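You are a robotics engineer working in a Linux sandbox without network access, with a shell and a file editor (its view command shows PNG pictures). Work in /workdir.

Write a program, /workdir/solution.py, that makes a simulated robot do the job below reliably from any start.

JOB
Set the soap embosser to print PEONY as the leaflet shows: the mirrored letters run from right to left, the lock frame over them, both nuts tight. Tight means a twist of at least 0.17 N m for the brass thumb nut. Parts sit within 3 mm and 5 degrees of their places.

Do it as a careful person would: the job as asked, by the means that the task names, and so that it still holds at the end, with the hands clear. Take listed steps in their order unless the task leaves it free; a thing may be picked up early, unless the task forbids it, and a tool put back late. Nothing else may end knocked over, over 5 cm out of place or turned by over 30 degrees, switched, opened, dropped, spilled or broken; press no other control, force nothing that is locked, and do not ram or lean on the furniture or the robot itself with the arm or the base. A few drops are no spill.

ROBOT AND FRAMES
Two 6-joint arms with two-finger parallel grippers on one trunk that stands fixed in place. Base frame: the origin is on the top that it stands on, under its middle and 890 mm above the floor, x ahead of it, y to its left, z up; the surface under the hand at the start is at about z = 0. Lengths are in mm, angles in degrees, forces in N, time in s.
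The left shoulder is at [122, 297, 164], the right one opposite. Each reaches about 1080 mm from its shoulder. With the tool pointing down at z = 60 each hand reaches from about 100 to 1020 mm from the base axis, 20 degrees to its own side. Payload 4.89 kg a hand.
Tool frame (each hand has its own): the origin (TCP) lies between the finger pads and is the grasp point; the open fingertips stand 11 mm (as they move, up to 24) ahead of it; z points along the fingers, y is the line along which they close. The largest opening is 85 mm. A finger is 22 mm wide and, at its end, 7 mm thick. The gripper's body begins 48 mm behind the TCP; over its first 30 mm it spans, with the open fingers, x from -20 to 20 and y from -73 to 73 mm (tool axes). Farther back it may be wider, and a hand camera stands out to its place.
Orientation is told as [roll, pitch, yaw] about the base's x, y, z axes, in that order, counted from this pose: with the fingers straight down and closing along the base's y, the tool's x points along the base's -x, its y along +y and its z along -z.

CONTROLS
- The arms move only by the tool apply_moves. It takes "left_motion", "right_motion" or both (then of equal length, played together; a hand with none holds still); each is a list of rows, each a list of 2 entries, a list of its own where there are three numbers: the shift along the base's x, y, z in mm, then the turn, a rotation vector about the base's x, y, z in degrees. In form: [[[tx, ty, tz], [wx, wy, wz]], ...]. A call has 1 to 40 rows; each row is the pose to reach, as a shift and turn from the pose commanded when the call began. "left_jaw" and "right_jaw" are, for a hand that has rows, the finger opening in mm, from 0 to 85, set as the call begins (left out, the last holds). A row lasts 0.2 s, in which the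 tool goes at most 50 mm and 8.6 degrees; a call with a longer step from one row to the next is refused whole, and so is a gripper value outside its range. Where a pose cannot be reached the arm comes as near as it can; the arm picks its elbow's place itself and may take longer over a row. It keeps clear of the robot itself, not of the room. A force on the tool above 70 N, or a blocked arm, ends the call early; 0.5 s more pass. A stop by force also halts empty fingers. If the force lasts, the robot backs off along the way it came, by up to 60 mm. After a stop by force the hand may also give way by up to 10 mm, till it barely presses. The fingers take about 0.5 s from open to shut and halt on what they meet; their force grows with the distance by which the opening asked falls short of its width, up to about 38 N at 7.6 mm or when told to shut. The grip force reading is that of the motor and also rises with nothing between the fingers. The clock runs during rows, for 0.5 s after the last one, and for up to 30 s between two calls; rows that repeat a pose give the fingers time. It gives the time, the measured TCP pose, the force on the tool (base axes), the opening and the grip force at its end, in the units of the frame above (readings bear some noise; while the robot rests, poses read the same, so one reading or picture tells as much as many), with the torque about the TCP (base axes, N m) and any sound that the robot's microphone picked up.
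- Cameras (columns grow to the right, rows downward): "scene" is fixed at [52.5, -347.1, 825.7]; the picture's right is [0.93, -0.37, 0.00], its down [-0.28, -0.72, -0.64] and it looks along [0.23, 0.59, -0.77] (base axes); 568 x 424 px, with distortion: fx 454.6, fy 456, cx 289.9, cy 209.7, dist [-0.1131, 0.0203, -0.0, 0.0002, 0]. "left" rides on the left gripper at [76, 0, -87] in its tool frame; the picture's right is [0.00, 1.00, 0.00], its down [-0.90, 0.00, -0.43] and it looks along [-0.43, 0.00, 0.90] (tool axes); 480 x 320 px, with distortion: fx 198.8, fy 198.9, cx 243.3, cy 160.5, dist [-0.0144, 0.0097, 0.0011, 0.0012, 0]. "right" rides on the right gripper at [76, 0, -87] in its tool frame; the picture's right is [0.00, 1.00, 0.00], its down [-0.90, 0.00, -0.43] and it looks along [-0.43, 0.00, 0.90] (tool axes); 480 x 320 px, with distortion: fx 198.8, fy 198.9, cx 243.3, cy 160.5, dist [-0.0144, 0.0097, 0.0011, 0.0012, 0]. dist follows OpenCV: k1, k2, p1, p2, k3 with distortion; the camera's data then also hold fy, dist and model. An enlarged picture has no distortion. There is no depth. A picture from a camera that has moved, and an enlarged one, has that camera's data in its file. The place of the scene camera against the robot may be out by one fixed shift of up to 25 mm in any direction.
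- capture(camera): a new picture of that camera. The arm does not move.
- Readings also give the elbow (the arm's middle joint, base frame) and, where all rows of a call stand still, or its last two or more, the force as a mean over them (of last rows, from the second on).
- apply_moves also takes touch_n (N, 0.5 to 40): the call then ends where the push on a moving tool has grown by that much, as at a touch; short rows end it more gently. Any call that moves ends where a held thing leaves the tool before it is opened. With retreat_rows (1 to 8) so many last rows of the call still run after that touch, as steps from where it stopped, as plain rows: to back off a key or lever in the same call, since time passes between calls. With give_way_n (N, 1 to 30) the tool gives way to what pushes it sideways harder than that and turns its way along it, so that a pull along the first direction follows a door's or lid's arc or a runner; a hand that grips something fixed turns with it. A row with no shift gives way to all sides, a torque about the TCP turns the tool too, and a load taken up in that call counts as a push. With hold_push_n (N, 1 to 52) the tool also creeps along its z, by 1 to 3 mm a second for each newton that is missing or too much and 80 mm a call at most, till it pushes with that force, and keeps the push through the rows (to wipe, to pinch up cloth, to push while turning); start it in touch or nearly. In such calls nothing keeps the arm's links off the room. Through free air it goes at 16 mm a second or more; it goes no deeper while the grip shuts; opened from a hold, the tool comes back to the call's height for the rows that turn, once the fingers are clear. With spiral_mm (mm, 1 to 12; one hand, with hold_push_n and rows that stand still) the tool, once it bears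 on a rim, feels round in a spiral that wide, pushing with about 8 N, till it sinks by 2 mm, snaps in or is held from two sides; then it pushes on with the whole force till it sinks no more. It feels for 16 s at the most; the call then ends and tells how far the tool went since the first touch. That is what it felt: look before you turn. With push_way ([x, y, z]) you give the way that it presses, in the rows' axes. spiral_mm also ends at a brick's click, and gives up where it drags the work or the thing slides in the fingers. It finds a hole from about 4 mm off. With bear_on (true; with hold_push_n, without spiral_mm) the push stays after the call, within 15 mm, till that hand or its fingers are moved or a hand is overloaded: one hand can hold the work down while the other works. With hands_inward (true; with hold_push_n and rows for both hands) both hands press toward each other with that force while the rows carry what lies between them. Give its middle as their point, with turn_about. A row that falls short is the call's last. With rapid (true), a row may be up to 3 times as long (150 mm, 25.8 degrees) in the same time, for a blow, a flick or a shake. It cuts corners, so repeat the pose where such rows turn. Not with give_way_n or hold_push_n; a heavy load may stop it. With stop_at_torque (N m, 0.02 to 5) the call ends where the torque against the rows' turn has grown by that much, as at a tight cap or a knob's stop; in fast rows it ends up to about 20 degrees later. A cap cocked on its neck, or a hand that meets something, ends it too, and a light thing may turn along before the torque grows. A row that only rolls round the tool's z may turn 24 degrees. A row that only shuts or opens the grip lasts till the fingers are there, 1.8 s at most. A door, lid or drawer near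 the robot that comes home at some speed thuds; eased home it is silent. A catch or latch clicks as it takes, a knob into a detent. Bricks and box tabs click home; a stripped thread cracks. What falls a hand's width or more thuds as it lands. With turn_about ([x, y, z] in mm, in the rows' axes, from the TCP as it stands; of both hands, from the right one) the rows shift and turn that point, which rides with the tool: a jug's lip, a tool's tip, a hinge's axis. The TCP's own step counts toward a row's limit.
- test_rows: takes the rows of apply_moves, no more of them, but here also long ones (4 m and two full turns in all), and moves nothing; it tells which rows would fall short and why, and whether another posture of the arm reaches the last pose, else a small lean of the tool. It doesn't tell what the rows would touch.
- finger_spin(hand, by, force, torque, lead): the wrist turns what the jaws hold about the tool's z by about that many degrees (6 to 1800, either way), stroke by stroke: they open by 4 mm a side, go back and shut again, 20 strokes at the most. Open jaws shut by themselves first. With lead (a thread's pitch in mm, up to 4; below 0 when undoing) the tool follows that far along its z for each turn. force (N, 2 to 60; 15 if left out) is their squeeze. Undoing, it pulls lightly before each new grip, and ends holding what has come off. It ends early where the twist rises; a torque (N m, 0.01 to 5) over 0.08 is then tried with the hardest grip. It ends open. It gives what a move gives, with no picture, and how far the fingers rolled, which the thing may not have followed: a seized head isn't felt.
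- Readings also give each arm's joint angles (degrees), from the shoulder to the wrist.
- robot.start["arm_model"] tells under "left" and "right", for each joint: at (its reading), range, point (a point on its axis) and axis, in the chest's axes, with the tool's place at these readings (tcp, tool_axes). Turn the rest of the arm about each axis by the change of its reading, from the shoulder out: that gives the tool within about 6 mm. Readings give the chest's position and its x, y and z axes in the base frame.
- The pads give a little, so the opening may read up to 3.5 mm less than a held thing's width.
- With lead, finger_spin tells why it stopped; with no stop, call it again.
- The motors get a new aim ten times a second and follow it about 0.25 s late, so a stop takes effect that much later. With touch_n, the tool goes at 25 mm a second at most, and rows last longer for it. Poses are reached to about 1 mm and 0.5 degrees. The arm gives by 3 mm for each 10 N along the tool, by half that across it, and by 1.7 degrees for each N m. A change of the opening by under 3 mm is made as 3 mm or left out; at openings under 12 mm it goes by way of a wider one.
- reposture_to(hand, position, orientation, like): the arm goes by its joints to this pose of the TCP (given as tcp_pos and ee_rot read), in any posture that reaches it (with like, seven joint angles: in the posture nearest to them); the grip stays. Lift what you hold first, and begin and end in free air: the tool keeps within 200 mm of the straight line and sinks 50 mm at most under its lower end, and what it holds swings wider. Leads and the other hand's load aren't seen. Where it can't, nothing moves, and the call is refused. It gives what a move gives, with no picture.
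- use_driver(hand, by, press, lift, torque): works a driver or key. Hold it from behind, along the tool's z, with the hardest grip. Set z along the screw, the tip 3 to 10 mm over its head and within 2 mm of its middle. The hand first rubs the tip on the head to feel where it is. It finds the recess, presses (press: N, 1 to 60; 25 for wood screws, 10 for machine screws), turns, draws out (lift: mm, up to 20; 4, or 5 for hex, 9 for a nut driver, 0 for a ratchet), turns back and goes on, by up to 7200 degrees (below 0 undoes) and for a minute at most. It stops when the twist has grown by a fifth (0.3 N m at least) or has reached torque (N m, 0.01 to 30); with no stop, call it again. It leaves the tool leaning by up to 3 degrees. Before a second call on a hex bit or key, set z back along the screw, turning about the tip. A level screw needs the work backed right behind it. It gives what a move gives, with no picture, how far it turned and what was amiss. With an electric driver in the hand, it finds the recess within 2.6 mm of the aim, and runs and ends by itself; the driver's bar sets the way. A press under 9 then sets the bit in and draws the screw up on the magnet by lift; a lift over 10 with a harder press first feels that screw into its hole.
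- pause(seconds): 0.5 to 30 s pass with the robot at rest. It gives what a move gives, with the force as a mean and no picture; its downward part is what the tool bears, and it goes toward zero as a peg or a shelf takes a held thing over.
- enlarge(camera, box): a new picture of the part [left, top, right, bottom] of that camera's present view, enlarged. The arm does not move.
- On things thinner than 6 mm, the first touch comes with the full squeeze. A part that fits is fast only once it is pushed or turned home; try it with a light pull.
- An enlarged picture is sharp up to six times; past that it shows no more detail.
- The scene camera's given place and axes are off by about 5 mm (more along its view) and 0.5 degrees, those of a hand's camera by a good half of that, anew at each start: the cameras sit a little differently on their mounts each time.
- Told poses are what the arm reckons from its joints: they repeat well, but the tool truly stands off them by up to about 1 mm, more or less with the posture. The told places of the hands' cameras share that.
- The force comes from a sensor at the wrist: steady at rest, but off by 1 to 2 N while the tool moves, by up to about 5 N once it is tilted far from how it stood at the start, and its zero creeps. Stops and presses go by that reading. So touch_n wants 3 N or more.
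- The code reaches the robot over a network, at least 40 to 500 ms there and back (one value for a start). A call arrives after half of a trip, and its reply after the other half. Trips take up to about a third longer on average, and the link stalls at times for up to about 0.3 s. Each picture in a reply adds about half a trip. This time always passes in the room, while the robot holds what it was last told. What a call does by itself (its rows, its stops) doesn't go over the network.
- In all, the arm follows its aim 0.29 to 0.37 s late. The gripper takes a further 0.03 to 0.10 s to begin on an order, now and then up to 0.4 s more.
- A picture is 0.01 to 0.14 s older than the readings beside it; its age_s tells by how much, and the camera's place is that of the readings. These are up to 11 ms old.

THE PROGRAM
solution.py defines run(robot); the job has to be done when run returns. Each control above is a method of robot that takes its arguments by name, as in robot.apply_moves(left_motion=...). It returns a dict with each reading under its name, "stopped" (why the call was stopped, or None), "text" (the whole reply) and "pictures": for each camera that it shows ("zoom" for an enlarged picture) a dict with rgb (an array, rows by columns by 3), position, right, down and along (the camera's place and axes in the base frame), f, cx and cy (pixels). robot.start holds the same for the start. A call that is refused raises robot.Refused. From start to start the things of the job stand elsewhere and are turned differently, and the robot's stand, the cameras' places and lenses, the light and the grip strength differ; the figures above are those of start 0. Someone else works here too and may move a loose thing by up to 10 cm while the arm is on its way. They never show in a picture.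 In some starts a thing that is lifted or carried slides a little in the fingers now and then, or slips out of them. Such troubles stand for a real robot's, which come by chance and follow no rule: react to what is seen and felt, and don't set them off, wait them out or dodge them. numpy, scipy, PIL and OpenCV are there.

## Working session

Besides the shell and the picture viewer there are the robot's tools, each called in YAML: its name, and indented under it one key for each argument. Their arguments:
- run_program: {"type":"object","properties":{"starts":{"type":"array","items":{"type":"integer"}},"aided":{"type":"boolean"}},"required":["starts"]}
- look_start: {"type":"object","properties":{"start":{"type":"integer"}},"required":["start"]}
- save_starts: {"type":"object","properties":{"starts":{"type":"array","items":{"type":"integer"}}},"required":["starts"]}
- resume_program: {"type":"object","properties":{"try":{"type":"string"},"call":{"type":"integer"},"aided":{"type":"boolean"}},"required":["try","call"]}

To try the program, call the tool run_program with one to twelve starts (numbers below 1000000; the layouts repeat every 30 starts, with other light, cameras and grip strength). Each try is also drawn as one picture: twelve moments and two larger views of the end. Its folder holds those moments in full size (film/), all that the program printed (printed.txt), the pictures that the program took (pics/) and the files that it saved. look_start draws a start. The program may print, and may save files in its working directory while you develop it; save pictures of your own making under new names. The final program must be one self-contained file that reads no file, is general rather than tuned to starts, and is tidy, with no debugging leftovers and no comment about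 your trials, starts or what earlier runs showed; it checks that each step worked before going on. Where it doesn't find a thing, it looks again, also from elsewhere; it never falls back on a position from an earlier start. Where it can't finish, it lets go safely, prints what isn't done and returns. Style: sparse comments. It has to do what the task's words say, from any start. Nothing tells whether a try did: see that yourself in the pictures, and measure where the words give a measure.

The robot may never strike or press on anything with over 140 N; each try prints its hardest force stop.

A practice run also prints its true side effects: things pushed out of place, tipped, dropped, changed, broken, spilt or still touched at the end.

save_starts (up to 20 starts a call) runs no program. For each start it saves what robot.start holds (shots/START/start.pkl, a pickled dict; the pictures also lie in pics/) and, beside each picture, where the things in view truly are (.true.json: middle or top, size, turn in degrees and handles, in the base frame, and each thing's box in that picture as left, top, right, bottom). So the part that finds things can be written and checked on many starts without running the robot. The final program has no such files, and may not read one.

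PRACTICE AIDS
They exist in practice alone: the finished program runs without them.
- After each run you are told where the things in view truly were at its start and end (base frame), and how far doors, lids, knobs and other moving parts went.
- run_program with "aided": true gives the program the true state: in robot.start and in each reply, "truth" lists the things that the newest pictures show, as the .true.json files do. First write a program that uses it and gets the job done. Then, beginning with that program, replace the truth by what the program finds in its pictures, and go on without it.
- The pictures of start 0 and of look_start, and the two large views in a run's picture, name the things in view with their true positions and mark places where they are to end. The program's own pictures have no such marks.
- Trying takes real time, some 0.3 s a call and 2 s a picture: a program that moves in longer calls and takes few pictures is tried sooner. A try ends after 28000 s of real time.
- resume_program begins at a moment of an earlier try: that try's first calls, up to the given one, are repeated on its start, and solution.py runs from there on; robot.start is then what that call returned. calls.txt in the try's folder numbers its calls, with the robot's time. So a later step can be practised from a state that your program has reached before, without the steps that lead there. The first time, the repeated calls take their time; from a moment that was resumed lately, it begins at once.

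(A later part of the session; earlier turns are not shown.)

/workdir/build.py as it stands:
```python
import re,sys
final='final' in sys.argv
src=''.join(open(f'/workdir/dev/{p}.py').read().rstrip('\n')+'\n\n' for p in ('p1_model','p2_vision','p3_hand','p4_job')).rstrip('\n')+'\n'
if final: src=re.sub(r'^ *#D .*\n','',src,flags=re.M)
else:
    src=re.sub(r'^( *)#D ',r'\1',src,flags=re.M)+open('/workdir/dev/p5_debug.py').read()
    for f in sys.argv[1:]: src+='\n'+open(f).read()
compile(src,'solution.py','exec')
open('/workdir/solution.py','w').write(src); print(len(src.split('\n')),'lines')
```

```bash
cd /workdir; sed -n 1,330p dev/p4_job.py
```

```text
# ---------------------------------------------------------------- parts

LEVEL, LEANING = (3, 3, 0.15, 0.01, 0.01, 3), (3, 3, 5, 8, 8, 3)
CLEAR_Z, CARRY_Z = 100.0, 50.0
TORQUE, LEAST_TORQUE = 0.26, 0.2


class Part:
    """A loose part: how it looks, how it is gripped, and where it was last seen (T)."""

    T, rests, fallen, crosswise = None, (BOARD_TOP, 0.0, BASE_TOP), (), None
    grip_x, grip_yaws, first_turn, lying, doubted = 0.0, (0,), 0, False, False

    def grip_pose(self, yaw=0, lean=0):
        return pose(self.grip_x, 0, self.tips + max(0, lean) / 10, yaw, lean) @ pose(z=fingertip(self.width))

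    def hover(self, T, grip):
        """The hand's pose for a last look at the part at T. It never leans so as to lower the camera."""
        over = apply(T, [self.grip_x, 0, self.top + 14])
        return pose(*over, yaw_of(T) + yaw_of(grip), max(0, lean_of(grip))) @ pose(z=fingertip(self.width))

    def view(self, hand, T, margin):
        return hand.look(T, self.half[0] + margin, self.half[1] + margin, self.top)

    def settle(self, view, guess):
        """The best level fit near guess over the heights at which it may rest: (pose, support)."""
        top, fits = guess[:3, 3] + [0, 0, self.top], []
        for z in self.rests:
            place = guess[:3, 3] + (view.eye - top) * (z - guess[2, 3]) / (view.eye - top)[2]
            fits.append(fit([view], self.model, pose(*place, yaw_of(guess)), LEVEL, (3, 1.5, 0.8, 0.4)))
        return self.checked(view, *best(fits))

    def locate(self, view, guess):
        """As settle, but it may lie some way off the guess, or lean on something."""
        found = self.settle(view, guess)
        if found[1] < 0.8:
            others = self.spot(view, guess[:3, 3], (self.half[0] + 20,) * 2)
            found = best([found] + [self.settle(view, self.turned_like(T, guess)) for T in others])
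        if found[1] < 0.7 and not self.lying:
            starts = [guess] + [found[0] @ pose(z=self.top) @ pose(pitch=a, roll=b) @ pose(z=-self.top)
                                for a, b in ((0, 0), (8, 0), (-8, 0), (0, 12), (0, -12))]
            fits = [fit([view], self.model, T, LEANING, (4, 2.5, 1.5, 0.8, 0.4)) for T in starts]
            T, score = best((T, score * (T[2, 2] > 0.9 and -1 < T[2, 3] < 45)) for T, score in fits)
            found = best([found, self.checked(view, T, score - 0.15)])
        return found

    def checked(self, view, T, score):
        return T, score if score > 0.4 and self.is_at(view, T) else 0.0

    def is_at(self, view, T):
        """A second test, where the edges alone could be those of something else."""
        return True

    def is_in(self, seat):
        distance, angle = apart(self.turned_like(self.T, seat), seat)
        return distance < 3 and angle < 4 and not self.doubted

    def turned_like(self, T, other):
        return min((T @ pose(yaw=turn) for turn in self.turns), key=lambda U: apart(U, other)[1])


class Awkward(Part):
    """Stands in for a part that must be set down anew first.

    R is the part's pose in a level frame in which the fingers close along y and a fallen part's top
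    points to -x. Taken with the hand leaning one way and set down leaning the other, it stands up.
    """

    sure = 0.7

    def __init__(self, outline, R, top, width, grip_x, tips, turns=(0,)):
        self.model = lambda eye: moved(R, outline(apply(inv(R), eye)))
        self.R, self.half, self.top, self.turns, self.lying = R, (14, 14), top, turns, R[2, 2] < 0.9
        self.width, self.opening, self.grip_x, self.tips = width, width + 10, grip_x, tips

    def spot(self, view, centre, half):
        edges = self.model(np.array([0.0, 0.0, 1e4]))
        edges[:, 2] = edges[:, 2].mean()
        guesses = search(view, edges, centre, half, 1.0, range(0, 360 // len(self.turns), 8), 4)
        fits = [self.settle(view, T @ pose(yaw=turn)) for T in guesses for turn in (0, 180)]
        return [T for T, score in sorted(fits, key=lambda f: -f[1])[:3] if score > 0.4]


class FallenBlock(Awkward):
    """A block on its side or its head: plain cream on top, and with paint at the letter's end only."""

    def is_at(self, view, T):
        face, block = raised(T, self.top), T @ self.R
        letter_end = apply(inv(block), view.eye)[2] > LETTER_TOP / 2
        end = block @ pose(z=(BODY_TOP + LETTER_TOP) / 2 if letter_end else -1)
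        return (norm(view.tint(face, 4, 4) - BLOCK_TINT) < 0.07 and paint_share(view, face, 5.5, 5.5) < 0.03
                and (paint_share(view, end, 5.5, 8) > 0.1) == letter_end)


class FallenNut(Awkward):
    """A nut on its side or its head. The knurl misleads a search by edges, so its colour is used."""

    sure = 0.6

    def spot(self, view, centre, half):
        flat, points, _ = view.flatten(raised(pose(*centre), 10), *half, 1.0)
        blobs = peaks(cv2.GaussianBlur(brass(flat), (0, 0), 7), 21, 2, 0.4)
        return [pose(*points[p][:2], centre[2], yaw) for p in blobs for yaw in range(0, 360 // len(self.turns), 20)]

    def is_at(self, view, T):
        return brass(view.flatten(raised(T, self.top / 2), 6, 6, 1.0)[0]).mean() > 0.4


class Block(Part):
    half, top = (BLOCK_X, FOOT_Y), LETTER_TOP
    width, opening, tips = 19, 27, 10.0
    grip_x, grip_yaws = -3.0, (0, 180)  # off centre, so that the fingers clear the letter set before
    rim, side, droop = BASE_TOP - 1, 270, 0.1
    sure, certain = 0.55, 0.55
    rests = (*Part.rests, POCKET_FLOOR)
    boxes = staticmethod(block_boxes)

    def __init__(self, letter):
        self.letter, self.name, self.model = letter, f"letter {letter}", block_model(letter)
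        self.turns = (0, 180) if letter in SAME_UPSIDE_DOWN else (0,)
        self.seat = pocket(letter)
        self.crosswise = Awkward(self.model, pose(yaw=90), LETTER_TOP, 13.5, 0, 12, (0, 180))
        self.fallen = [FallenBlock(block_outline, pose(13, 0, BLOCK_X, 0, -90), 2 * BLOCK_X, 19, -5, 5.5),
                       FallenBlock(block_outline, pose(13, 0, 14.1, 0, -101.5) @ pose(yaw=90), 26, 13.5, -2, 10),
                       FallenBlock(block_outline, pose(0, 0, LETTER_TOP, 0, 180), LETTER_TOP, 26, -3, 16, (0, 180))]

    def spot(self, view, centre, half):
        return [T for _, letter, T in spot_letters(view, centre, half) if letter == self.letter]

    def is_at(self, view, T):
        below = apply(T, [0, 0, BODY_TOP]) - [0, 0, BODY_TOP]
        score, letter, read = read_letter(view, below)
        #D log('   read', letter, score, inv(T) @ read)
        distance, angle = apart(self.turned_like(read, T), pose(*below, yaw_of(T)))
        return score > 0.6 and letter == self.letter and distance < 3 and angle < 15


class Frame(Part):
    name, half, top = "lock frame", (92, 20), FRAME_TOP
    width, opening, tips = 40, 50, 1.0
    turns = grip_yaws = (0, 180)
    rim, side, droop = POCKET_FLOOR + BODY_TOP, -280, 1.0
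    sure, certain = 0.5, 0.5
    rests = (RAIL_TOP, BOARD_TOP, 0.0, FRAME_SEAT, POCKET_FLOOR + LETTER_TOP)
    model, boxes, seat = staticmethod(frame_model), staticmethod(frame_boxes), pose(z=FRAME_SEAT)

    def spot(self, view, centre, half):
        return search(view, FRAME_EDGES, centre, half, 1.5, range(0, 180, 3))


class Nut(Part):
    half, top = (NUT_RADIUS, NUT_RADIUS), NUT_TOP
    width, opening, tips = 24, 33, 5.0
    turns, grip_yaws, first_turn = range(0, 360, 20), range(0, 360, 45), 140
    rim, side, droop = STUD_TOP, -280, 0.1
    sure, certain = 0.65, 0.85
    rests = (*Part.rests, FRAME_SEAT + FRAME_TOP)
    model, boxes = staticmethod(nut_model), staticmethod(nut_boxes)

    def __init__(self, end):
        self.name, self.height = f"nut at the {WORD[0 if end > 0 else -1]} end", 0.0
        self.seat = pose(x=end * STUD_X, z=FRAME_SEAT + FRAME_TOP)
        self.fallen = [FallenNut(nut_outline, pose(0, 0, NUT_TOP, 0, 180), NUT_TOP, 24, 0, 5, range(0, 360, 30)),
                       FallenNut(nut_outline, pose(9.75, 0, 12.3, 0, -90), 24.5, 24, -1.5, 8)]

    def spot(self, view, centre, half):
        return [T for T in search(view, NUT_EDGES, centre, half, 1.0, [0], 6) if self.settle(view, T)[1] > 0.4]

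    def is_in(self, seat):
        return norm((self.T - seat)[:2, 3]) < 6


# ---------------------------------------------------------------- the job

class Job:
    def __init__(self, robot):
        readings = dict(robot.start)
        self.robot, self.hands = robot, [Hand(robot, side, readings) for side in ("right", "left")]
        self.hand, self.base, self.built = self.hands[0], None, Assembly()
        self.blocks, self.frame, self.nuts = [Block(c) for c in WORD], Frame(), [Nut(1), Nut(-1)]
        self.to_tighten = self.nuts + self.nuts[:1]
        self.lost_at, self.dead_ends = None, []
        self.blocked = []  # yaws at which the fingers met something beside the part

    def use(self, hand):
        """The other arm waits high up, out of the way."""
        for other in self.hands:
            if other is not hand:
                other.park()
        self.hand = hand
        return hand

    # Looking

    def stations(self, near, shift):
        """Takes a camera to places straight over the work area, the nearest first."""
        for step in (0, -200, 200, -400, 400, -600, 600, -800, 800):
            y = near + shift + step
            if -520 < y < 570:
                hand = self.use(self.hand if self.hand.sign * y > -150 else self.hands[int(y > 0)])
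                hand.travel(pose(370, y, 170, 0, 25), CLEAR_Z, jaw=85)
                yield hand, y

    def find_base(self):
        for shift in (0, 100):
            for hand, y in self.stations(0, shift):
                view = hand.look(pose(300, y), 250, 300)
                for guess in search(view, BASE_EDGES, [300, y, 0], (220, 300), 2.0, range(-180, 0, 3), 2):
                    close = hand.look(guess, 125, 45, STUD_TOP)
                    sigma = (5, 5, 0.15 if hand.calibrated else 6, 0.01, 0.01, 4)
                    T, score = best(fit_base(close, self.built.model, guess @ pose(yaw=turn), sigma)
                                    for turn in ((0, 180) if self.built.letters else (0,)))
                    #D log('base', score, guess, T); show(close, self.built.model, T)
                    if score > 0.5:
                        self.base = pose(*T[:2, 3], 0, yaw_of(T))
                        return
        raise Trouble("the embosser base was not found")

    def calibrate(self, hand):
        """Learns how the hand's camera truly sits from views of the base."""
        self.use(hand)
        views, easy = [], hand.easy_yaw(self.base[:2, 3])
        for z, yaw in ((190, 0), (100, -100), (100, 0), (65, 50), (100, 100)):
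            hand.travel(pose(*self.base[:2, 3], z, 0.5 * easy + yaw), CLEAR_Z - 35, jaw=85)
            views.append(hand.look(self.base, 106, 41, STUD_TOP))
        lens, base, score = calibrate(views, self.built.model, self.base)
        #D log('calibrated', hand.side, lens, base, score); [show(v, self.built.model, base) for v in views]
        if score < 0.55:
            self.base = None
            raise Trouble("the views of the base did not agree")
        hand.grey = hand.grey + np.median([v.tint(raised(base, BASE_TOP), 95, 30) for v in views], axis=0)
        hand.lens, hand.calibrated, self.base = lens, True, base

    def vantage(self, hand, above, more=()):
        """The pose near this one from which the base shows best around the point below it."""
        def merit(T):
            camera = T @ hand.camera
            edges = moved(self.base, self.built.model(apply(inv(self.base), camera[:3, 3])))
            blockers, overhang = finger_boxes(T, hand.gap) + list(more), 0
            if hand.part:
                blockers += hand.part.boxes(T @ hand.held)
                overhang = max(0, T[0, 3] + abs((T @ hand.held)[0, 0]) * hand.part.half[0] - 440)
            q = apply(inv(camera), edges[:, :3])
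            seen = ~hidden(camera[:3, 3], edges[:, :3], blockers) & (abs(q[:, :2]) < q[:, 2:] * [1.1, 0.7]).all(1)
            weight = seen * np.exp(-norm(edges[:, :2] - above[:2, 3], axis=1) / 80)
            least = np.linalg.eigvalsh(edges[:, 6:8].T @ (weight[:, None] * edges[:, 6:8]))[0]
            return np.sqrt(max(least, 0)) - hand.strain(T) - overhang / 5 - apart(T, above)[0] / 50
        turn = pose(yaw=yaw_of(above))
        return max((pose(*apply(turn, [x, y, 0])) @ above for x in (0, 30, 60) for y in (-45, 0, 45)), key=merit)

    def sight_base(self, hand, more=()):
        """Measures the base from where the hand is."""
        view = hand.look(self.base, 104, 39, STUD_TOP)
        view.blockers += list(more) + (hand.part.boxes(hand.T @ hand.held) if hand.part else [])
        T, score = fit_base(view, self.built.model, self.base, LEVEL)
        #D log('sight_base', T, score); show(view, self.built.model, T)
        if score < (0.3 if apart(T, self.base)[0] < 2 else 0.45):
            self.base = None
            raise Trouble("the base is not where it was")
        self.base = pose(*T[:2, 3], 0, yaw_of(T))
        return T

    def identify(self, hand, part, guess):
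        """The part as it shows in a close view: itself, its stand-in if it has fallen over, or None."""
        view, found = part.view(hand, guess, 22), [(0, None)]
        for kind in (part, *part.fallen):
            kind.T, score = kind.locate(view, guess)
            #D log('identify', part.name, (part, *part.fallen).index(kind), kind.T, score)
            tried = kind.lying and any(other is kind and apart(kind.T, T)[0] < 15 for other, T in self.dead_ends)
            if not tried and not self.taken(kind.T):
                found.append((score - kind.sure, kind))
            if kind is part and score > part.certain:
                break
        kind = max(found, key=lambda f: f[0])[1]
        #D show(view, (kind or part).model, (kind or part).T)
        return kind

    def find(self, part):
        """Looks where the part was lost or is likely to be, then farther off, then again more thoroughly."""
        wide, lost = part.half[0], self.lost_at is not None
        near, seat = self.lost_at if lost else self.base[:2, 3] + [0, part.side], self.base @ part.seat
        for shift in (0, 100):
            for hand, y in self.stations(near[1], shift):
                thorough = shift or lost and abs(y - near[1]) < 250
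                guesses, others = [], []
                for x in (305, 170, 430) if thorough else (305,):
                    centre = [x, y, part.rests[0]]
                    view = hand.look(pose(*centre), 90 + wide, 125 + wide)
                    guesses += part.spot(view, centre, (100 + wide, 140 + wide))
                    if thorough and part.fallen:
                        others += spot_things(view, centre, (85, 130))
                others = sorted(others, key=lambda T: norm(T[:2, 3] - near))[:8]
                if thorough and abs(y - seat[1, 3]) < 130:
                    guesses.insert(0, seat)
                for guess in guesses + others:
                    found = self.identify(hand, part, guess)
                    if found:
                        return found
        self.dead_ends = []
        raise Missing("it was not found")

    def taken(self, T):
        """Whether a part at T is one that is fitted already: a set letter, or a nut on a stud."""
        seats = [nut.seat for nut in self.built.nuts] + [pocket(c) for c in self.built.letters]
        return any(norm((self.base @ seat - T)[:2, 3]) < 6 for seat in seats)

    def clear_spots(self, hand):
        """Poses on empty ground with room along their x for a leaning hand, the emptiest first."""
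        centre, spots = [280, np.clip(hand.place[1], -300, 350), 15], []
        busy, points = clutter(hand.look(pose(*centre), 130, 250), centre, (130, 260), 2.0)
        near_base = (abs(apply(inv(self.base), points)[..., :2]) < [145, 80]).all(2)
        outside = (abs(points[..., :2] - centre[:2]) > [90, 150]).any(2)
        for yaw, anchor in ((90, 15), (-90, 65)):
            cost = cv2.blur(busy, (51, 81), anchor=(25, anchor)) + 3 * cv2.blur(busy, (23, 23)) + near_base + outside
            spots += [(cost[p], pose(*points[p][:2], BOARD_TOP, yaw)) for p in peaks(-cost, 21, 3, -1)]
        #D log('spots', *[a for s in sorted(spots, key=lambda s: s[0]) for a in s])
        return sorted(spots, key=lambda s: s[0])

    # Taking and setting down

    def choose_grip(self, part, goals, lean=0):
        """The hand, grip and goal that take the part most easily to one of the goals (cost, pose), or None."""
        options, refused = [], []
        for hand, turn, yaw, (cost, goal) in product(self.hands, part.turns, part.grip_yaws, goals):
            T, grip = part.T @ pose(yaw=turn), part.grip_pose(yaw, lean)
            take, put = T @ grip, goal @ grip
            cost += hand.strain(take) + hand.strain(put) + 1.5 * (hand is not self.hand) + 0.3 * (grip[0, 0] < 0)
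            room = WRIST_RANGE + wrap(yaw_of(put) - hand.easy_yaw(put[:2, 3]))
            free = all(abs(wrap(yaw_of(take) - other, 180)) > 35 for other in self.blocked)
```

```bash
cd /workdir; sed -n 330,640p dev/p4_job.py
```

```text
            free = all(abs(wrap(yaw_of(take) - other, 180)) > 35 for other in self.blocked)
            if cost < 100 and room > part.first_turn and free:
                options.append((cost, hand, T, grip, goal))
        for cost, hand, T, grip, goal in sorted(options, key=lambda o: o[0]):
            take, put = T @ grip, goal @ grip
            alike = [apart(take, A)[1] < 25 and apart(put, B)[1] < 25 for other, A, B in refused if other is hand]
            if any(alike) or len(alike) > 7:
                continue
            margin = pose(-4, 0, -5) @ take
            if self.use(hand).reaches(part.hover(T, grip), take, margin, raised(take, 50), raised(put, 40), put):
                #D log('grip', hand.side, cost, take, put)
                part.T = T
                return hand, grip, goal
            #D log('refused', hand.side, cost, take, put)
            refused.append((hand, take, put))
        return None

    def pick(self, part, hand, grip):
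        for height in (CLEAR_Z, 0, 0):
            hand.travel(part.hover(part.T, grip), height, jaw=part.opening)
            view = part.view(hand, part.T, 9)
            T, score = part.locate(view, part.T)
            #D log('hover', T, score); show(view, part.model, T)
            if score < part.sure - 0.05:
                raise Trouble("it is not where it was")
            off, part.T = apart(T, part.T)[0], T
            if off < 3:
                break
        take, above = part.T @ grip, part.top - part.tips
        hand.move(raised(take, above + 8), raised(take, above + 6))
        if hand.feel(raised(take, 5), 3) or hand.feel(take, 1.5):
            if hand.place[2] > take[2, 3] + 3.5:
                self.blocked.append(yaw_of(take))
                raise Trouble("the fingers met something on the way down")
            hand.move(raised(hand.T, 1))
        #D log('at grasp', inv(take) @ hand.T)
        hand.grip(0)
        if abs(hand.gap - part.width) > 2.5:
            hand.grip(part.opening)
            raise Trouble("the fingers did not close on it")
        hand.part, hand.held, self.blocked = part, inv(grip), []
        hand.held[[0, 2], 3] = (inv(hand.T) @ part.T)[[0, 2], 3]
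        #D log('held', hand.gap, hand.held)
        hand.lift(max(CARRY_Z, part.T[2, 3] + 20))

    def swing(self, hand, goal):
        """A long part is turned near the robot, clear of what stands at the back."""
        stops = []
        if hand.part.half[0] > 50 and apart(hand.T, goal)[1] > 10:
            stops = [pose(x=min(0, 290 - T[0, 3])) @ T for T in (hand.T, goal)]
        hand.move(*stops, goal)

    def release(self, hand):
        part, hand.part = hand.part, None
        hand.grip(part.opening)

    def set_down(self, hand, goal):
        """Sets the held part on whatever is at goal, and takes the hand up."""
        hand.lift(CARRY_Z)
        put = goal @ inv(hand.held)
        over = pose(*put[:2, 3], max(hand.place[2], put[2, 3] + 30), yaw_of(put), np.clip(lean_of(put), 0, 25))
        self.swing(hand, over)
        hand.move(raised(put, 30), raised(put, 12))
        hand.feel(raised(put, -22), 1.5, force=4)
        #D log('set down', hand.T @ hand.held, hand.gap)
        self.release(hand)
        hand.move(raised(hand.T, 45), raised(over, 20))

    def shift(self, part):
        """Takes a part to empty ground, turning it up on the way if it has fallen over."""
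        spots, kinds = self.clear_spots(self.hand), [part]
        if part.crosswise:
            part.crosswise.T = part.T @ inv(part.crosswise.R)
            kinds.append(part.crosswise)
        ways = [(kind, lean, np.eye(4)) for lean in (0, 25, 40) for kind in kinds]
        if part.lying:
            ways.insert(0, (part, -25, pose(z=14, pitch=85) @ pose(z=-part.top / 2)))
        self.dead_ends.append((part, part.T))
        for kind, lean, righting in ways:
            choice = self.choose_grip(kind, [(20 * cost, T @ righting) for cost, T in spots], lean)
            if choice:
                hand, grip, goal = choice
                self.pick(kind, hand, grip)
                self.dead_ends.pop()
                self.set_down(hand, goal)
                self.lost_at = goal[:2, 3]
                return
        self.blocked = []
        raise Trouble("it is out of reach")

    def fetch(self, part):
        """Picks the part up with a grip that can take it to its seat; False if it is there already."""
        for _ in range(4):
            found, seat = self.find(part), self.base @ part.seat
            if found is part and part.is_in(seat):
                return False
            choice = found is part and self.choose_grip(part, [(0, seat)])
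            if choice:
                self.pick(part, *choice[:2])
                return True
            self.shift(found)
        raise Trouble("it could not be brought into a good position")

    # Fitting

    def check_hold(self, hand):
        """Measures how the part sits in the fingers: about as it was taken, or slid straight down."""
        part, T = hand.part, hand.T
        view, fits = part.view(hand, T @ hand.held, 7), [(hand.held, 0.38)]
        shifts = [(x, 0) for x in np.linspace(-2.4, 2.4, 7)] + [(0, z) for z in range(-8, -1)]
        for (x, z), y in product(shifts, (-1.2, 0, 1.2)):
            sigma = (0.3, 0.5, 1, part.droop, part.droop, 0.5) if z else (0.7, 0.5, 0.05, part.droop, part.droop, 0.7)
            found, score = fit([view], part.model, T @ pose(x, y, z) @ hand.held, sigma, (1, 0.5, 0.3))
            held = inv(T) @ found
            fits.append((held, score - 0.12 * (z < 0) - 0.015 * norm((held - hand.held)[:2, 3]) ** 2))
        #D log('check_hold', hand.gap, (best(fits)[0] - hand.held)[:3, 3], *best(fits)); show(view, part.model, T @ best(fits)[0])
        hand.held = best(fits)[0]

    def carry(self, hand):
        """Takes the part near its seat, to where the base shows well, and measures both."""
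        seat = self.base @ hand.part.seat
        self.swing(hand, self.vantage(hand, raised(seat, CARRY_Z - seat[2, 3]) @ inv(hand.held)))
        self.check_hold(hand)
        return self.sight_base(hand) @ hand.part.seat

    def height(self, hand, seat):
        return (hand.T @ hand.held - seat)[2, 3]

    def lower(self, hand, seat):
        """Brings the held part over its seat and down until it touches."""
        part = hand.part
        rim = part.rim - part.seat[2, 3]
        hand.lift(CARRY_Z - 3)
        above = raised(seat, CARRY_Z - seat[2, 3]) @ inv(hand.held)
        hand.move(above)
        hand.square_up(above, 0.25 if part.half[0] > 50 else 0.8)
        gain = 1.0
        for height in (7, 5.8, 4.6, 3.4, 2.2):
            miss = (seat - hand.T @ hand.held)[:3, 3]
            if height < 7 and norm(miss[:2]) < 0.35:
                break
            if hand.feel(pose(*miss * [gain, gain, 1] + [0, 0, rim + height]) @ hand.T, 2):
                return
            gain = 0.5
        hand.feel(raised(hand.T, -self.height(hand, seat) - 2), 1)
        #D log('lowered', inv(seat) @ hand.T @ hand.held, hand.reading('force'))

    def seated(self, hand, seat):
        return self.height(hand, seat) < 3

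    def caught(self, hand, seat):
        """Gives a nut its first turn and tries it with a light pull."""
        if self.height(hand, seat) > STUD_TOP - seat[2, 3] + 4:
            return False
        start = hand.T
        turns = [seat @ pose(yaw=a) @ inv(seat) @ start for a in np.linspace(0, -hand.part.first_turn, 21)]
        hand.play([hand.place_of(T) for T in turns[1:]], hold_push_n=4)
        #D log('turned', inv(seat) @ hand.T @ hand.held, hand.reading('force'), hand.readings['stopped'])
        holds = hand.feel(raised(hand.T, 5), 1, force=3)
        #D log('pulled', holds, inv(seat) @ hand.T @ hand.held, hand.reading('force'))
        if not holds:
            hand.move(raised(start, 5))
            hand.feel(raised(start, -3), 1)
        return holds

    def insert(self, hand, is_home):
        for _ in range(3):
            seat = self.carry(hand)
            self.lower(hand, seat)
            if is_home(hand, seat):
                return
            touch = hand.place[2]
            hand.play([hand.place] * 3, hold_push_n=8, spiral_mm=2.5)
            #D log('spiral', inv(seat) @ hand.T @ hand.held, hand.reading('force'), hand.readings['stopped'])
            if is_home(hand, seat) or touch - hand.place[2] > hand.part.rim - seat[2, 3] - 1.7:
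                return
            hand.lift(CARRY_Z)
        raise Trouble("it did not go in")

    def gauge(self, hand, part, sigma, heights=(0,)):
        """Where a part that has been let go sits against its seat, and the support for that."""
        new = part.boxes(self.base @ part.seat)
        hand.rise(CLEAR_Z - 20)
        view = part.view(hand, self.base @ part.seat, 12)
        hand.move(self.vantage(hand, hand.T, new))
        seat = self.sight_base(hand, new) @ part.seat
        view.blockers += [box(self.base, [-100, -35, 0], [100, 35, BASE_TOP])]
        view.blockers += [] if part in self.nuts else self.built.boxes(self.base)
        T, score = best(fit([view], part.model, raised(seat, z), sigma) for z in heights)
        #D log('gauge', part.name, inv(seat) @ T, score); show(view, part.model, T)
        return inv(seat) @ T, score

    def place(self, part):
        if self.fetch(part):
            self.insert(self.hand, self.seated)
            self.release(self.hand)
        off, score = self.gauge(self.hand, part, (1, 1, 0.3, 0.3, 0.3, 2))
        part.doubted = score < part.sure or norm(off[:3, 3]) > 2
        if part.doubted:
            raise Trouble("it does not sit in its place")
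        if part is self.frame:
            self.built.frame = part.seat @ pose(*off[:2, 3], 0, yaw_of(off))
        else:
            self.built.letters.append(part.letter)

    def start_nut(self, nut):
        if self.fetch(nut):
            self.insert(self.hand, self.caught)
            self.release(self.hand)
        nut.height = 5.0
        self.built.nuts.append(nut)

    def gauge_nut(self, hand, nut):
        """Measures how high the nut stands on its stud; returns its pose."""
        off, score = self.gauge(hand, nut, (0.5, 0.5, 3, 0.3, 0.3, 0.01), (0, 3, 6))
        if score < 0.3:
            self.built.nuts.remove(nut)
        if score < nut.sure - 0.1:
            raise Trouble("it does not show clearly on its stud")
        nut.height = off[2, 3]
        return self.base @ nut.seat @ pose(*off[:3, 3])

    def run_down(self, hand):
        """Turns the nut between the fingers until it stops; returns the twist that was reached."""
        twist, force = 0.0, 20
        for _ in range(5):
            why = hand.call("finger_spin", hand=hand.side, by=1800, force=force, torque=TORQUE, lead=THREAD)["stopped"]
            #D log('spin', hand.T, hand.readings['fingers rolled'], why)
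            if not why:
                continue
            told = re.search(r"([\d.]+) N m", why)
            twist = TORQUE if "torque asked" in why else float(told[1]) if told else 0.0
            if twist >= TORQUE or force > 20:
                break
            force = 40
        return twist

    def tighten(self, nut):
        """A nut that fails goes to the back of the queue, so that the other one gets its turn."""
        self.to_tighten.append(self.to_tighten.pop(0))
        seat = self.base @ nut.seat
        grips = [(hand, pose(*seat[:3, 3], yaw) @ nut.grip_pose()) for hand in self.hands for yaw in range(0, 360, 30)]
        hand, grip = min(grips, key=lambda g: g[0].strain(g[1]) + 1.5 * (g[0] is not self.hand))
        self.use(hand).travel(raised(grip, 30), CLEAR_Z - 20, jaw=nut.opening)
        grip = pose(*self.gauge_nut(hand, nut)[:3, 3], yaw_of(grip)) @ nut.grip_pose()
        hand.move(raised(grip, 25), raised(grip, 13))
        if hand.feel(grip, 2):
            raise Trouble("the fingers met something on the way down")
        twist = self.run_down(hand)
        self.gauge_nut(hand, nut)
        if twist < LEAST_TORQUE:
            raise Trouble("it did not come tight")
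        if nut.height > 3:
            raise Trouble("it is stiff, but not down on the frame")
        self.to_tighten.pop()

    # The whole

    def steps_left(self):
        built = self.built
        steps = [(f"calibrating the {h.side} camera", self.calibrate, h) for h in self.hands if not h.calibrated]
        steps += [(f"setting the {b.name}", self.place, b) for b in self.blocks if b.letter not in built.letters]
        steps += [("laying the lock frame", self.place, self.frame)] * (built.frame is None)
        steps += [(f"starting the {n.name}", self.start_nut, n) for n in self.nuts if n not in built.nuts]
        return steps + [(f"tightening the {n.name}", self.tighten, n) for n in self.to_tighten]

    def clear(self):
        """Puts a part that is still held back where it was taken, and raises the hand."""
        if self.hand.part:
            self.set_down(self.hand, self.hand.part.T)
        self.hand.rise(CLEAR_Z - 20)

    def work(self):
        failures = Counter()
        while self.steps_left() and max(failures.values(), default=0) < 9:
            name, step, subject = self.steps_left()[0]
            try:
                self.clear()
                if self.base is None:
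                    self.find_base()
                step(subject)
                self.lost_at = None
                #D state(self)
            except (Trouble, self.robot.Refused) as trouble:
                print(f"While {name}: {trouble}")
                #D show(self.hand.look(pose(*self.hand.place[:2]), 120, 120), frame_model, pose(z=-1000))
                failures[name] += 3 if isinstance(trouble, Missing) else 1
                self.lost_at = self.hand.place[:2]

    def finish(self):
        for last_step in (self.clear, self.hand.park):
            try:
                last_step()
            except (Trouble, self.robot.Refused) as trouble:
                print(f"While clearing the hands: {trouble}")
        left = dict.fromkeys(name for name, _, _ in self.steps_left())
        print("Not done: " + "; ".join(left) if left else f"The embosser is set to {WORD} and both nuts are tight.")


def run(robot):
    job = Job(robot)
    try:
        job.work()
    finally:
        job.finish()
```

```bash
cd /workdir; python build.py final; grep -c "#D" solution.py; grep -n "log(\|show(\|open(" solution.py | head; cp -r dev dev_bak4
```

```text
1332 lines
0
343:        colour = np.log(np.median(self.flatten(T, half_x, half_y, 1.0)[0], axis=(0, 1)) + 3)
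```

run_program:
  starts: [77,78,80,81,83,84,85,88,60,65]

```text
start 77: the program ran to its end; ended at 749 s after 271 calls; force stops 0; side effects: none; picture: runs/037_start77/film.png
truly, at the start (base frame, mm): embosser base middle [269.0, 2.0, 18.0], turned -110.0 degrees; letter p block middle [335.0, 218.0, 21.0], turned -96.0 degrees; letter e block middle [263.0, 320.0, 21.0], turned -98.0 degrees; letter o block middle [256.0, 224.0, 21.0], turned -96.0 degrees; letter n block middle [346.0, 362.0, 21.0], turned -91.0 degrees; letter y block middle [341.0, 254.0, 21.0], turned 35.0 degrees; lock frame middle [353.0, -241.0, 19.0], turned -83.0 degrees; brass thumb nut middle [259.0, -213.0, 16.0], turned -83.0 degrees; brass thumb nut middle [305.0, -306.0, 16.0], turned -126.0 degrees; soap loaf middle [608.0, -254.0, 49.0], turned 14.0 degrees; soap loaf middle [579.0, -161.0, 49.0], turned 14.0 degrees; soap embosser leaflet middle [554.0, 170.0, 133.0], turned -86.0 degrees; scrap tub middle [650.0, -490.0, 40.0], turned -87.0 degrees; soap crumb middle [620.0, -495.0, 6.0], turned 150.0 degrees; letter t block middle [343.0, 314.0, 21.0], turned -98.0 degrees; soap box flap middle [554.0, -648.0, 117.0], turned to 135.0 degrees (shut 0.0, open 135.0)
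truly, at the end (base frame, mm): embosser base middle [265.0, 4.0, 18.0], turned -110.0 degrees; letter p block middle [254.0, -28.0, 27.0], turned -110.0 degrees; letter e block middle [260.0, -12.0, 27.0], turned -110.0 degrees; letter o block middle [266.0, 4.0, 27.0], turned -110.0 degrees; letter n block middle [271.0, 20.0, 27.0], turned 70.0 degrees; letter y block middle [277.0, 35.0, 27.0], turned -110.0 degrees; lock frame middle [266.0, 3.0, 25.0], turned -110.0 degrees; brass thumb nut middle [292.0, 77.0, 37.0], turned -180.0 degrees; brass thumb nut middle [238.0, -70.0, 36.0], turned 79.0 degrees
truly, parts that move: soap box flap turns from 0 (shut) to 135 (open) degrees: 135 at the start, 135 to 135 on the way, 135 at the end
The embosser is set to PEONY and both nuts are tight.

start 78: the program ran to its end; ended at 819 s after 265 calls; force stops 0; side effects: none; picture: runs/037_start78/film.png
truly, at the start (base frame, mm): embosser base middle [304.0, -1.0, 18.0], turned 37.0 degrees; letter p block middle [345.0, 173.0, 21.0], turned -92.0 degrees; letter e block middle [280.0, 253.0, 21.0], turned -104.0 degrees; letter o block middle [299.0, 171.0, 21.0], turned -174.0 degrees; letter n block middle [345.0, 317.0, 21.0], turned -87.0 degrees; letter y block middle [345.0, 221.0, 21.0], turned -88.0 degrees; lock frame middle [358.0, -302.0, 19.0], turned -92.0 degrees; brass thumb nut middle [289.0, -249.0, 16.0], turned -91.0 degrees; brass thumb nut middle [266.0, -338.0, 16.0], turned -92.0 degrees; soap embosser leaflet middle [568.0, 138.0, 133.0], turned -84.0 degrees; soap loaf middle [579.0, -211.0, 49.0], turned 14.0 degrees; soap loaf middle [608.0, -304.0, 49.0], turned 14.0 degrees; letter t block middle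 [345.0, 269.0, 21.0], turned -94.0 degrees; letter board middle [305.0, 245.0, 4.0], turned -90.0 degrees; letter l block middle [265.0, 221.0, 21.0], turned -88.0 degrees; lock frame board middle [318.0, -300.0, 8.0], turned -92.0 degrees
truly, at the end (base frame, mm): embosser base middle [303.0, 2.0, 18.0], turned 37.0 degrees; letter p block middle [276.0, -19.0, 27.0], turned -143.0 degrees; letter e block middle [289.0, -9.0, 27.0], turned -143.0 degrees; letter o block middle [303.0, 2.0, 27.0], turned 37.0 degrees; letter n block middle [316.0, 12.0, 27.0], turned 37.0 degrees; letter y block middle [330.0, 22.0, 27.0], turned -142.0 degrees; lock frame middle [303.0, 1.0, 25.0], turned 37.0 degrees; brass thumb nut middle [240.0, -46.0, 36.0], turned 115.0 degrees; brass thumb nut middle [365.0, 49.0, 37.0], turned -175.0 degrees
The embosser is set to PEONY and both nuts are tight.

start 80: the program ran to its end; ended at 886 s after 290 calls; force stops 0; side effects: none; picture: runs/037_start80/film.png
truly, at the start (base frame, mm): embosser base middle [300.0, 18.0, 18.0], turned 161.0 degrees; letter p block middle [336.0, 217.0, 21.0], turned -101.0 degrees; letter e block middle [298.0, 251.0, 21.0], turned 175.0 degrees; letter o block middle [257.0, 230.0, 21.0], turned -101.0 degrees; letter n block middle [362.0, 265.0, 21.0], turned -93.0 degrees; letter y block middle [277.0, 322.0, 21.0], turned -45.0 degrees; lock frame middle [346.0, -256.0, 19.0], turned -90.0 degrees; brass thumb nut middle [256.0, -216.0, 16.0], turned -90.0 degrees; brass thumb nut middle [256.0, -296.0, 16.0], turned -90.0 degrees; soap loaf middle [608.0, -254.0, 49.0], turned 14.0 degrees; soap loaf middle [579.0, -161.0, 49.0], turned 14.0 degrees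; soap embosser leaflet middle [562.0, 183.0, 133.0], turned -93.0 degrees; lock frame board middle [306.0, -256.0, 8.0], turned -90.0 degrees; letter t block middle [352.0, 312.0, 21.0], turned -103.0 degrees; scrap tub middle [650.0, -490.0, 40.0], turned -87.0 degrees; letter board middle [308.0, 295.0, 4.0], turned -99.0 degrees
truly, at the end (base frame, mm): embosser base middle [300.0, 20.0, 18.0], turned 160.0 degrees; letter p block middle [332.0, 8.0, 27.0], turned -20.0 degrees; letter e block middle [316.0, 14.0, 27.0], turned -20.0 degrees; letter o block middle [300.0, 20.0, 27.0], turned -20.0 degrees; letter n block middle [284.0, 25.0, 27.0], turned 160.0 degrees; letter y block middle [268.0, 31.0, 27.0], turned -20.0 degrees; lock frame middle [300.0, 20.0, 25.0], turned 160.0 degrees; brass thumb nut middle [373.0, -7.0, 36.0], turned 81.0 degrees; brass thumb nut middle [227.0, 46.0, 37.0], turned 113.0 degrees
While setting the letter O: it is not where it was
The embosser is set to PEONY and both nuts are tight.

start 81: the program ran to its end; ended at 808 s after 273 calls; force stops 0; side effects: none; picture: runs/037_start81/film.png
truly, at the start (base frame, mm): embosser base middle [246.0, -29.0, 18.0], turned -27.0 degrees; letter p block middle [340.0, 218.0, 21.0], turned -91.0 degrees; letter e block middle [304.0, 235.0, 21.0], turned -1.0 degrees; letter o block middle [260.0, 216.0, 21.0], turned -91.0 degrees; letter n block middle [264.0, 326.0, 21.0], turned 56.0 degrees; letter y block middle [354.0, 262.0, 21.0], turned 27.0 degrees; lock frame middle [360.0, -268.0, 19.0], turned -90.0 degrees; brass thumb nut middle [300.0, -192.0, 16.0], turned -4.0 degrees; brass thumb nut middle [264.0, -335.0, 16.0],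 turned 71.0 degrees; soap embosser leaflet middle [584.0, 147.0, 133.0], turned -83.0 degrees; soap loaf middle [608.0, -254.0, 49.0], turned 14.0 degrees; scrap tub middle [650.0, -490.0, 40.0], turned -87.0 degrees; soap crumb middle [631.0, -465.0, 6.0], turned 70.0 degrees; soap crumb middle [620.0, -495.0, 6.0], turned 150.0 degrees; soap loaf middle [579.0, -161.0, 49.0], turned 14.0 degrees; soap box flap middle [554.0, -648.0, 117.0], turned to 135.0 degrees (shut 0.0, open 135.0)
truly, at the end (base frame, mm): embosser base middle [245.0, -31.0, 18.0], turned -27.0 degrees; letter p block middle [275.0, -46.0, 27.0], turned -27.0 degrees; letter e block middle [260.0, -39.0, 27.0], turned -27.0 degrees; letter o block middle [245.0, -31.0, 27.0], turned -27.0 degrees; letter n block middle [230.0, -23.0, 27.0], turned -27.0 degrees; letter y block middle [215.0, -16.0, 27.0], turned -27.0 degrees; lock frame middle [246.0, -31.0, 25.0], turned 153.0 degrees; brass thumb nut middle [176.0, 4.0, 37.0], turned -134.0 degrees; brass thumb nut middle [314.0, -67.0, 36.0], turned -85.0 degrees
truly, parts that move: soap box flap turns from 0 (shut) to 135 (open) degrees: 135 at the start, 135 to 135 on the way, 135 at the end
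The embosser is set to PEONY and both nuts are tight.

start 83: the program ran to its end; ended at 824 s after 287 calls; force stops 0; side effects: none; picture: runs/037_start83/film.png
truly, at the start (base frame, mm): embosser base middle [261.0, 15.0, 18.0], turned 4.0 degrees; letter p block middle [345.0, 223.0, 21.0], turned -92.0 degrees; letter e block middle [278.0, 325.0, 21.0], turned 16.0 degrees; letter o block middle [248.0, 236.0, 21.0], turned 61.0 degrees; letter n block middle [345.0, 367.0, 21.0], turned -87.0 degrees; letter y block middle [311.0, 259.0, 21.0], turned -115.0 degrees; lock frame middle [357.0, -227.0, 19.0], turned -85.0 degrees; brass thumb nut middle [255.0, -218.0, 16.0], turned 51.0 degrees; brass thumb nut middle [305.0, -270.0, 16.0], turned 172.0 degrees; soap loaf middle [579.0, -161.0, 49.0], turned 14.0 degrees; soap loaf middle [608.0, -254.0, 49.0], turned 14.0 degrees; lock frame board middle [317.0, -230.0, 8.0], turned -85.0 degrees; soap embosser leaflet middle [528.0, 139.0, 133.0], turned -87.0 degrees; letter t block middle [345.0, 319.0, 21.0], turned -94.0 degrees; scrap tub middle [650.0, -490.0, 40.0], turned -87.0 degrees; letter board middle [305.0, 295.0, 4.0], turned -90.0 degrees
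truly, at the end (base frame, mm): embosser base middle [260.0, 14.0, 18.0], turned 4.0 degrees; letter p block middle [227.0, 11.0, 27.0], turned -175.0 degrees; letter e block middle [244.0, 12.0, 27.0], turned -176.0 degrees; letter o block middle [260.0, 13.0, 27.0], turned 4.0 degrees; letter n block middle [277.0, 15.0, 27.0], turned -175.0 degrees; letter y block middle [294.0, 16.0, 27.0], turned -176.0 degrees; lock frame middle [260.0, 13.0, 25.0], turned -176.0 degrees; brass thumb nut middle [338.0, 19.0, 37.0], turned 14.0 degrees; brass thumb nut middle [182.0, 8.0, 36.0], turned -4.0 degrees
truly, parts that move: soap box flap turns from 0 (shut) to 135 (open) degrees: 135 at the start, 135 to 135 on the way, 135 at the end
The embosser is set to PEONY and both nuts are tight.

start 84: the program ran to its end; ended at 841 s after 282 calls; force stops 0; side effects: none; picture: runs/037_start84/film.png
truly, at the start (base frame, mm): embosser base middle [259.0, 49.0, 18.0], turned -127.0 degrees; letter p block middle [298.0, 321.0, 21.0], turned 4.0 degrees; letter e block middle [263.0, 375.0, 21.0], turned -100.0 degrees; letter o block middle [252.0, 280.0, 21.0], turned -98.0 degrees; letter n block middle [299.0, 385.0, 21.0], turned -1.0 degrees; letter y block middle [337.0, 319.0, 21.0], turned -94.0 degrees; lock frame middle [340.0, -198.0, 19.0], turned -83.0 degrees; brass thumb nut middle [246.0, -169.0, 16.0], turned -83.0 degrees; brass thumb nut middle [270.0, -207.0, 16.0], turned 5.0 degrees; soap loaf middle [579.0, -111.0, 49.0], turned 14.0 degrees; soap loaf middle [608.0, -204.0, 49.0], turned 14.0 degrees; letter t block middle [343.0, 366.0, 21.0], turned -100.0 degrees; soap embosser leaflet middle [547.0,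 178.0, 133.0], turned -90.0 degrees; letter m block middle [269.0, 423.0, 21.0], turned -93.0 degrees; letter board middle [300.0, 347.0, 4.0], turned -96.0 degrees; letter l block middle [258.0, 328.0, 21.0], turned -94.0 degrees
truly, at the end (base frame, mm): embosser base middle [258.0, 49.0, 18.0], turned -127.0 degrees; letter p block middle [238.0, 22.0, 27.0], turned -127.0 degrees; letter e block middle [248.0, 35.0, 27.0], turned -127.0 degrees; letter o block middle [258.0, 49.0, 27.0], turned -128.0 degrees; letter n block middle [268.0, 62.0, 27.0], turned 53.0 degrees; letter y block middle [279.0, 76.0, 27.0], turned -127.0 degrees; lock frame middle [258.0, 48.0, 25.0], turned -127.0 degrees; brass thumb nut middle [305.0, 111.0, 37.0], turned 131.0 degrees; brass thumb nut middle [211.0, -13.0, 36.0], turned -152.0 degrees
While setting the letter Y: it is not where it was
The embosser is set to PEONY and both nuts are tight.

start 85: the program ran to its end; ended at 853 s after 270 calls; force stops 0; side effects: none; picture: runs/037_start85/film.png
truly, at the start (base frame, mm): embosser base middle [306.0, -130.0, 18.0], turned 160.0 degrees; letter p block middle [260.0, 130.0, 21.0], turned 180.0 degrees; letter e block middle [331.0, 185.0, 21.0], turned 95.0 degrees; letter o block middle [296.0, 123.0, 21.0], turned 6.0 degrees; letter n block middle [350.0, 267.0, 21.0], turned -90.0 degrees; letter y block middle [334.0, 137.0, 21.0], turned -155.0 degrees; lock frame middle [356.0, -315.0, 19.0], turned -91.0 degrees; brass thumb nut middle [295.0, -286.0, 16.0], turned 51.0 degrees; brass thumb nut middle [258.0, -373.0, 16.0], turned 4.0 degrees; soap embosser leaflet middle [558.0, 109.0, 133.0], turned -86.0 degrees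; soap loaf middle [608.0, -354.0, 49.0], turned 14.0 degrees; soap loaf middle [579.0, -261.0, 49.0], turned 14.0 degrees; scrap tub middle [650.0, -590.0, 40.0], turned -87.0 degrees; soap box flap middle [555.0, -748.0, 117.0], turned to 135.0 degrees (shut 0.0, open 135.0); letter t block middle [347.0, 219.0, 21.0], turned -97.0 degrees; soap box middle [520.0, -750.0, 50.0], turned -86.0 degrees
truly, at the end (base frame, mm): embosser base middle [307.0, -127.0, 18.0], turned 159.0 degrees; letter p block middle [338.0, -139.0, 27.0], turned -21.0 degrees; letter e block middle [322.0, -133.0, 27.0], turned -21.0 degrees; letter o block middle [306.0, -127.0, 27.0], turned -21.0 degrees; letter n block middle [291.0, -121.0, 27.0], turned 159.0 degrees; letter y block middle [275.0, -115.0, 27.0], turned -21.0 degrees; lock frame middle [307.0, -127.0, 25.0], turned -21.0 degrees; brass thumb nut middle [379.0, -156.0, 36.0], turned -118.0 degrees; brass thumb nut middle [234.0, -99.0, 37.0], turned 172.0 degrees
truly, parts that move: soap box flap turns from 0 (shut) to 135 (open) degrees: 135 at the start, 135 to 135 on the way, 135 at the end
The embosser is set to PEONY and both nuts are tight.

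start 88: the program ran to its end; ended at 864 s after 274 calls; force stops 0; side effects: none; picture: runs/037_start88/film.png
truly, at the start (base frame, mm): embosser base middle [262.0, -41.0, 18.0], turned 148.0 degrees; letter p block middle [300.0, 269.0, 21.0], turned -110.0 degrees; letter e block middle [258.0, 311.0, 21.0], turned -96.0 degrees; letter o block middle [255.0, 215.0, 21.0], turned -94.0 degrees; letter n block middle [339.0, 357.0, 21.0], turned -89.0 degrees; letter y block middle [342.0, 249.0, 21.0], turned 160.0 degrees; lock frame middle [343.0, -248.0, 19.0], turned -92.0 degrees; brass thumb nut middle [254.0, -205.0, 16.0], turned -92.0 degrees; brass thumb nut middle [254.0, -306.0, 16.0], turned -170.0 degrees; soap embosser leaflet middle [584.0, 127.0, 133.0], turned -90.0 degrees; soap loaf middle [608.0, -254.0, 49.0], turned 14.0 degrees; soap loaf middle [579.0, -161.0, 49.0], turned 14.0 degrees; letter t block middle [338.0, 309.0, 21.0], turned -96.0 degrees; scrap tub middle [650.0, -490.0, 40.0], turned -87.0 degrees; lock frame board middle [303.0, -246.0, 8.0], turned -92.0 degrees; soap crumb middle [620.0, -495.0, 6.0], turned 150.0 degrees
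truly, at the end (base frame, mm): embosser base middle [261.0, -43.0, 18.0], turned 148.0 degrees; letter p block middle [289.0, -61.0, 27.0], turned -32.0 degrees; letter e block middle [275.0, -52.0, 27.0], turned -32.0 degrees; letter o block middle [261.0, -43.0, 27.0], turned -32.0 degrees; letter n block middle [246.0, -34.0, 27.0], turned 148.0 degrees; letter y block middle [232.0, -25.0, 27.0], turned -32.0 degrees; lock frame middle [261.0, -43.0, 25.0], turned 148.0 degrees; brass thumb nut middle [195.0, -1.0, 37.0], turned 135.0 degrees; brass thumb nut middle [327.0, -85.0, 36.0], turned 28.0 degrees
While setting the letter O: it is not where it was
The embosser is set to PEONY and both nuts are tight.

start 60: the program ran to its end; ended at 1040 s after 312 calls; force stops 0; side effects: none; picture: runs/037_start60/film.png
truly, at the start (base frame, mm): embosser base middle [273.0, 97.0, 18.0], turned -159.0 degrees; letter p block middle [344.0, 330.0, 21.0], turned -86.0 degrees; letter e block middle [289.0, 413.0, 21.0], turned 25.0 degrees; letter o block middle [275.0, 337.0, 21.0], turned -45.0 degrees; letter n block middle [337.0, 465.0, 21.0], turned 176.0 degrees; letter y block middle [339.0, 378.0, 21.0], turned -82.0 degrees; lock frame middle [352.0, -109.0, 19.0], turned -78.0 degrees; brass thumb nut middle [255.0, -88.0, 16.0], turned -78.0 degrees; brass thumb nut middle [299.0, -94.0, 16.0], turned -155.0 degrees; wire drying rack middle [254.0, 656.0, 11.0], turned -89.0 degrees; soap loaf middle [579.0, -61.0, 49.0], turned 14.0 degrees; lock frame board middle [313.0, -117.0, 8.0], turned -78.0 degrees; sponge middle [550.0, 830.0, 16.0]; soap loaf middle [608.0, -154.0, 49.0], turned 14.0 degrees; soap embosser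 leaflet middle [588.0, 263.0, 133.0], turned -77.0 degrees; letter m block middle [249.0, 465.0, 21.0], turned -81.0 degrees
truly, at the end (base frame, mm): embosser base middle [273.0, 94.0, 18.0], turned -158.0 degrees; letter p block middle [242.0, 81.0, 27.0], turned -158.0 degrees; letter e block middle [258.0, 88.0, 27.0], turned -158.0 degrees; letter o block middle [273.0, 95.0, 27.0], turned -158.0 degrees; letter n block middle [289.0, 101.0, 27.0], turned -158.0 degrees; letter y block middle [305.0, 107.0, 27.0], turned -158.0 degrees; lock frame middle [274.0, 94.0, 25.0], turned -157.0 degrees; brass thumb nut middle [345.0, 123.0, 37.0], turned 168.0 degrees; brass thumb nut middle [201.0, 65.0, 36.0], turned 103.0 degrees
truly, parts that move: soap box flap turns from 0 (shut) to 135 (open) degrees: 135 at the start, 135 to 135 on the way, 135 at the end
While setting the letter P: it is not where it was
The embosser is set to PEONY and both nuts are tight.

start 65: the program ran to its end; ended at 846 s after 264 calls; force stops 0; side effects: none; picture: runs/037_start65/film.png
truly, at the start (base frame, mm): embosser base middle [311.0, 97.0, 18.0], turned -95.0 degrees; letter p block middle [351.0, 268.0, 21.0], turned -90.0 degrees; letter e block middle [268.0, 362.0, 21.0], turned -92.0 degrees; letter o block middle [271.0, 266.0, 21.0], turned -90.0 degrees; letter n block middle [328.0, 411.0, 21.0], turned -142.0 degrees; letter y block middle [360.0, 312.0, 21.0], turned -10.0 degrees; lock frame middle [355.0, -199.0, 19.0], turned -95.0 degrees; brass thumb nut middle [272.0, -129.0, 16.0], turned -78.0 degrees; brass thumb nut middle [262.0, -231.0, 16.0], turned -95.0 degrees; soap loaf middle [579.0, -111.0,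 49.0], turned 14.0 degrees; soap loaf middle [608.0, -204.0, 49.0], turned 14.0 degrees; soap embosser leaflet middle [576.0, 226.0, 133.0], turned -95.0 degrees; letter t block middle [348.0, 364.0, 21.0], turned -92.0 degrees; lock frame board middle [315.0, -196.0, 8.0], turned -95.0 degrees; letter board middle [309.0, 339.0, 4.0], turned -88.0 degrees; letter m block middle [267.0, 410.0, 21.0], turned -85.0 degrees
truly, at the end (base frame, mm): embosser base middle [310.0, 97.0, 18.0], turned -96.0 degrees; letter p block middle [307.0, 63.0, 27.0], turned -95.0 degrees; letter e block middle [308.0, 80.0, 27.0], turned -96.0 degrees; letter o block middle [310.0, 97.0, 27.0], turned -96.0 degrees; letter n block middle [311.0, 114.0, 27.0], turned 84.0 degrees; letter y block middle [313.0, 130.0, 27.0], turned -95.0 degrees; lock frame middle [310.0, 96.0, 25.0], turned -96.0 degrees; brass thumb nut middle [302.0, 19.0, 36.0], turned 100.0 degrees; brass thumb nut middle [317.0, 174.0, 37.0], turned 129.0 degrees
truly, parts that move: soap box flap turns from 0 (shut) to 135 (open) degrees: 135 at the start, 135 to 135 on the way, 135 at the end
The embosser is set to PEONY and both nuts are tight.
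```

```bash
cd /workdir; cp solution.py final_v1.py; cmp solution.py runs/037_start77/solution.py && echo same; ls runs | tail -12; ls runs/037_start77; ls runs/037_start77/film; tail -5 runs/037_start77/calls.txt
```

```text
same
036_start6
036_start8
037_start60
037_start65
037_start77
037_start78
037_start80
037_start81
037_start83
037_start84
037_start85
037_start88
calls.txt
film
film.png
pics
printed.txt
solution.py
00_0s.png
01_27s.png
02_59s.png
03_86s.png
04_113s.png
05_142s.png
06_174s.png
07_217s.png
08_297s.png
09_372s.png
10_568s.png
11_749s.png
267 740.8 s enlarge
268 741.8 s apply_moves
269 741.8 s enlarge
270 743.2 s apply_moves
271 749.4 s apply_moves
```

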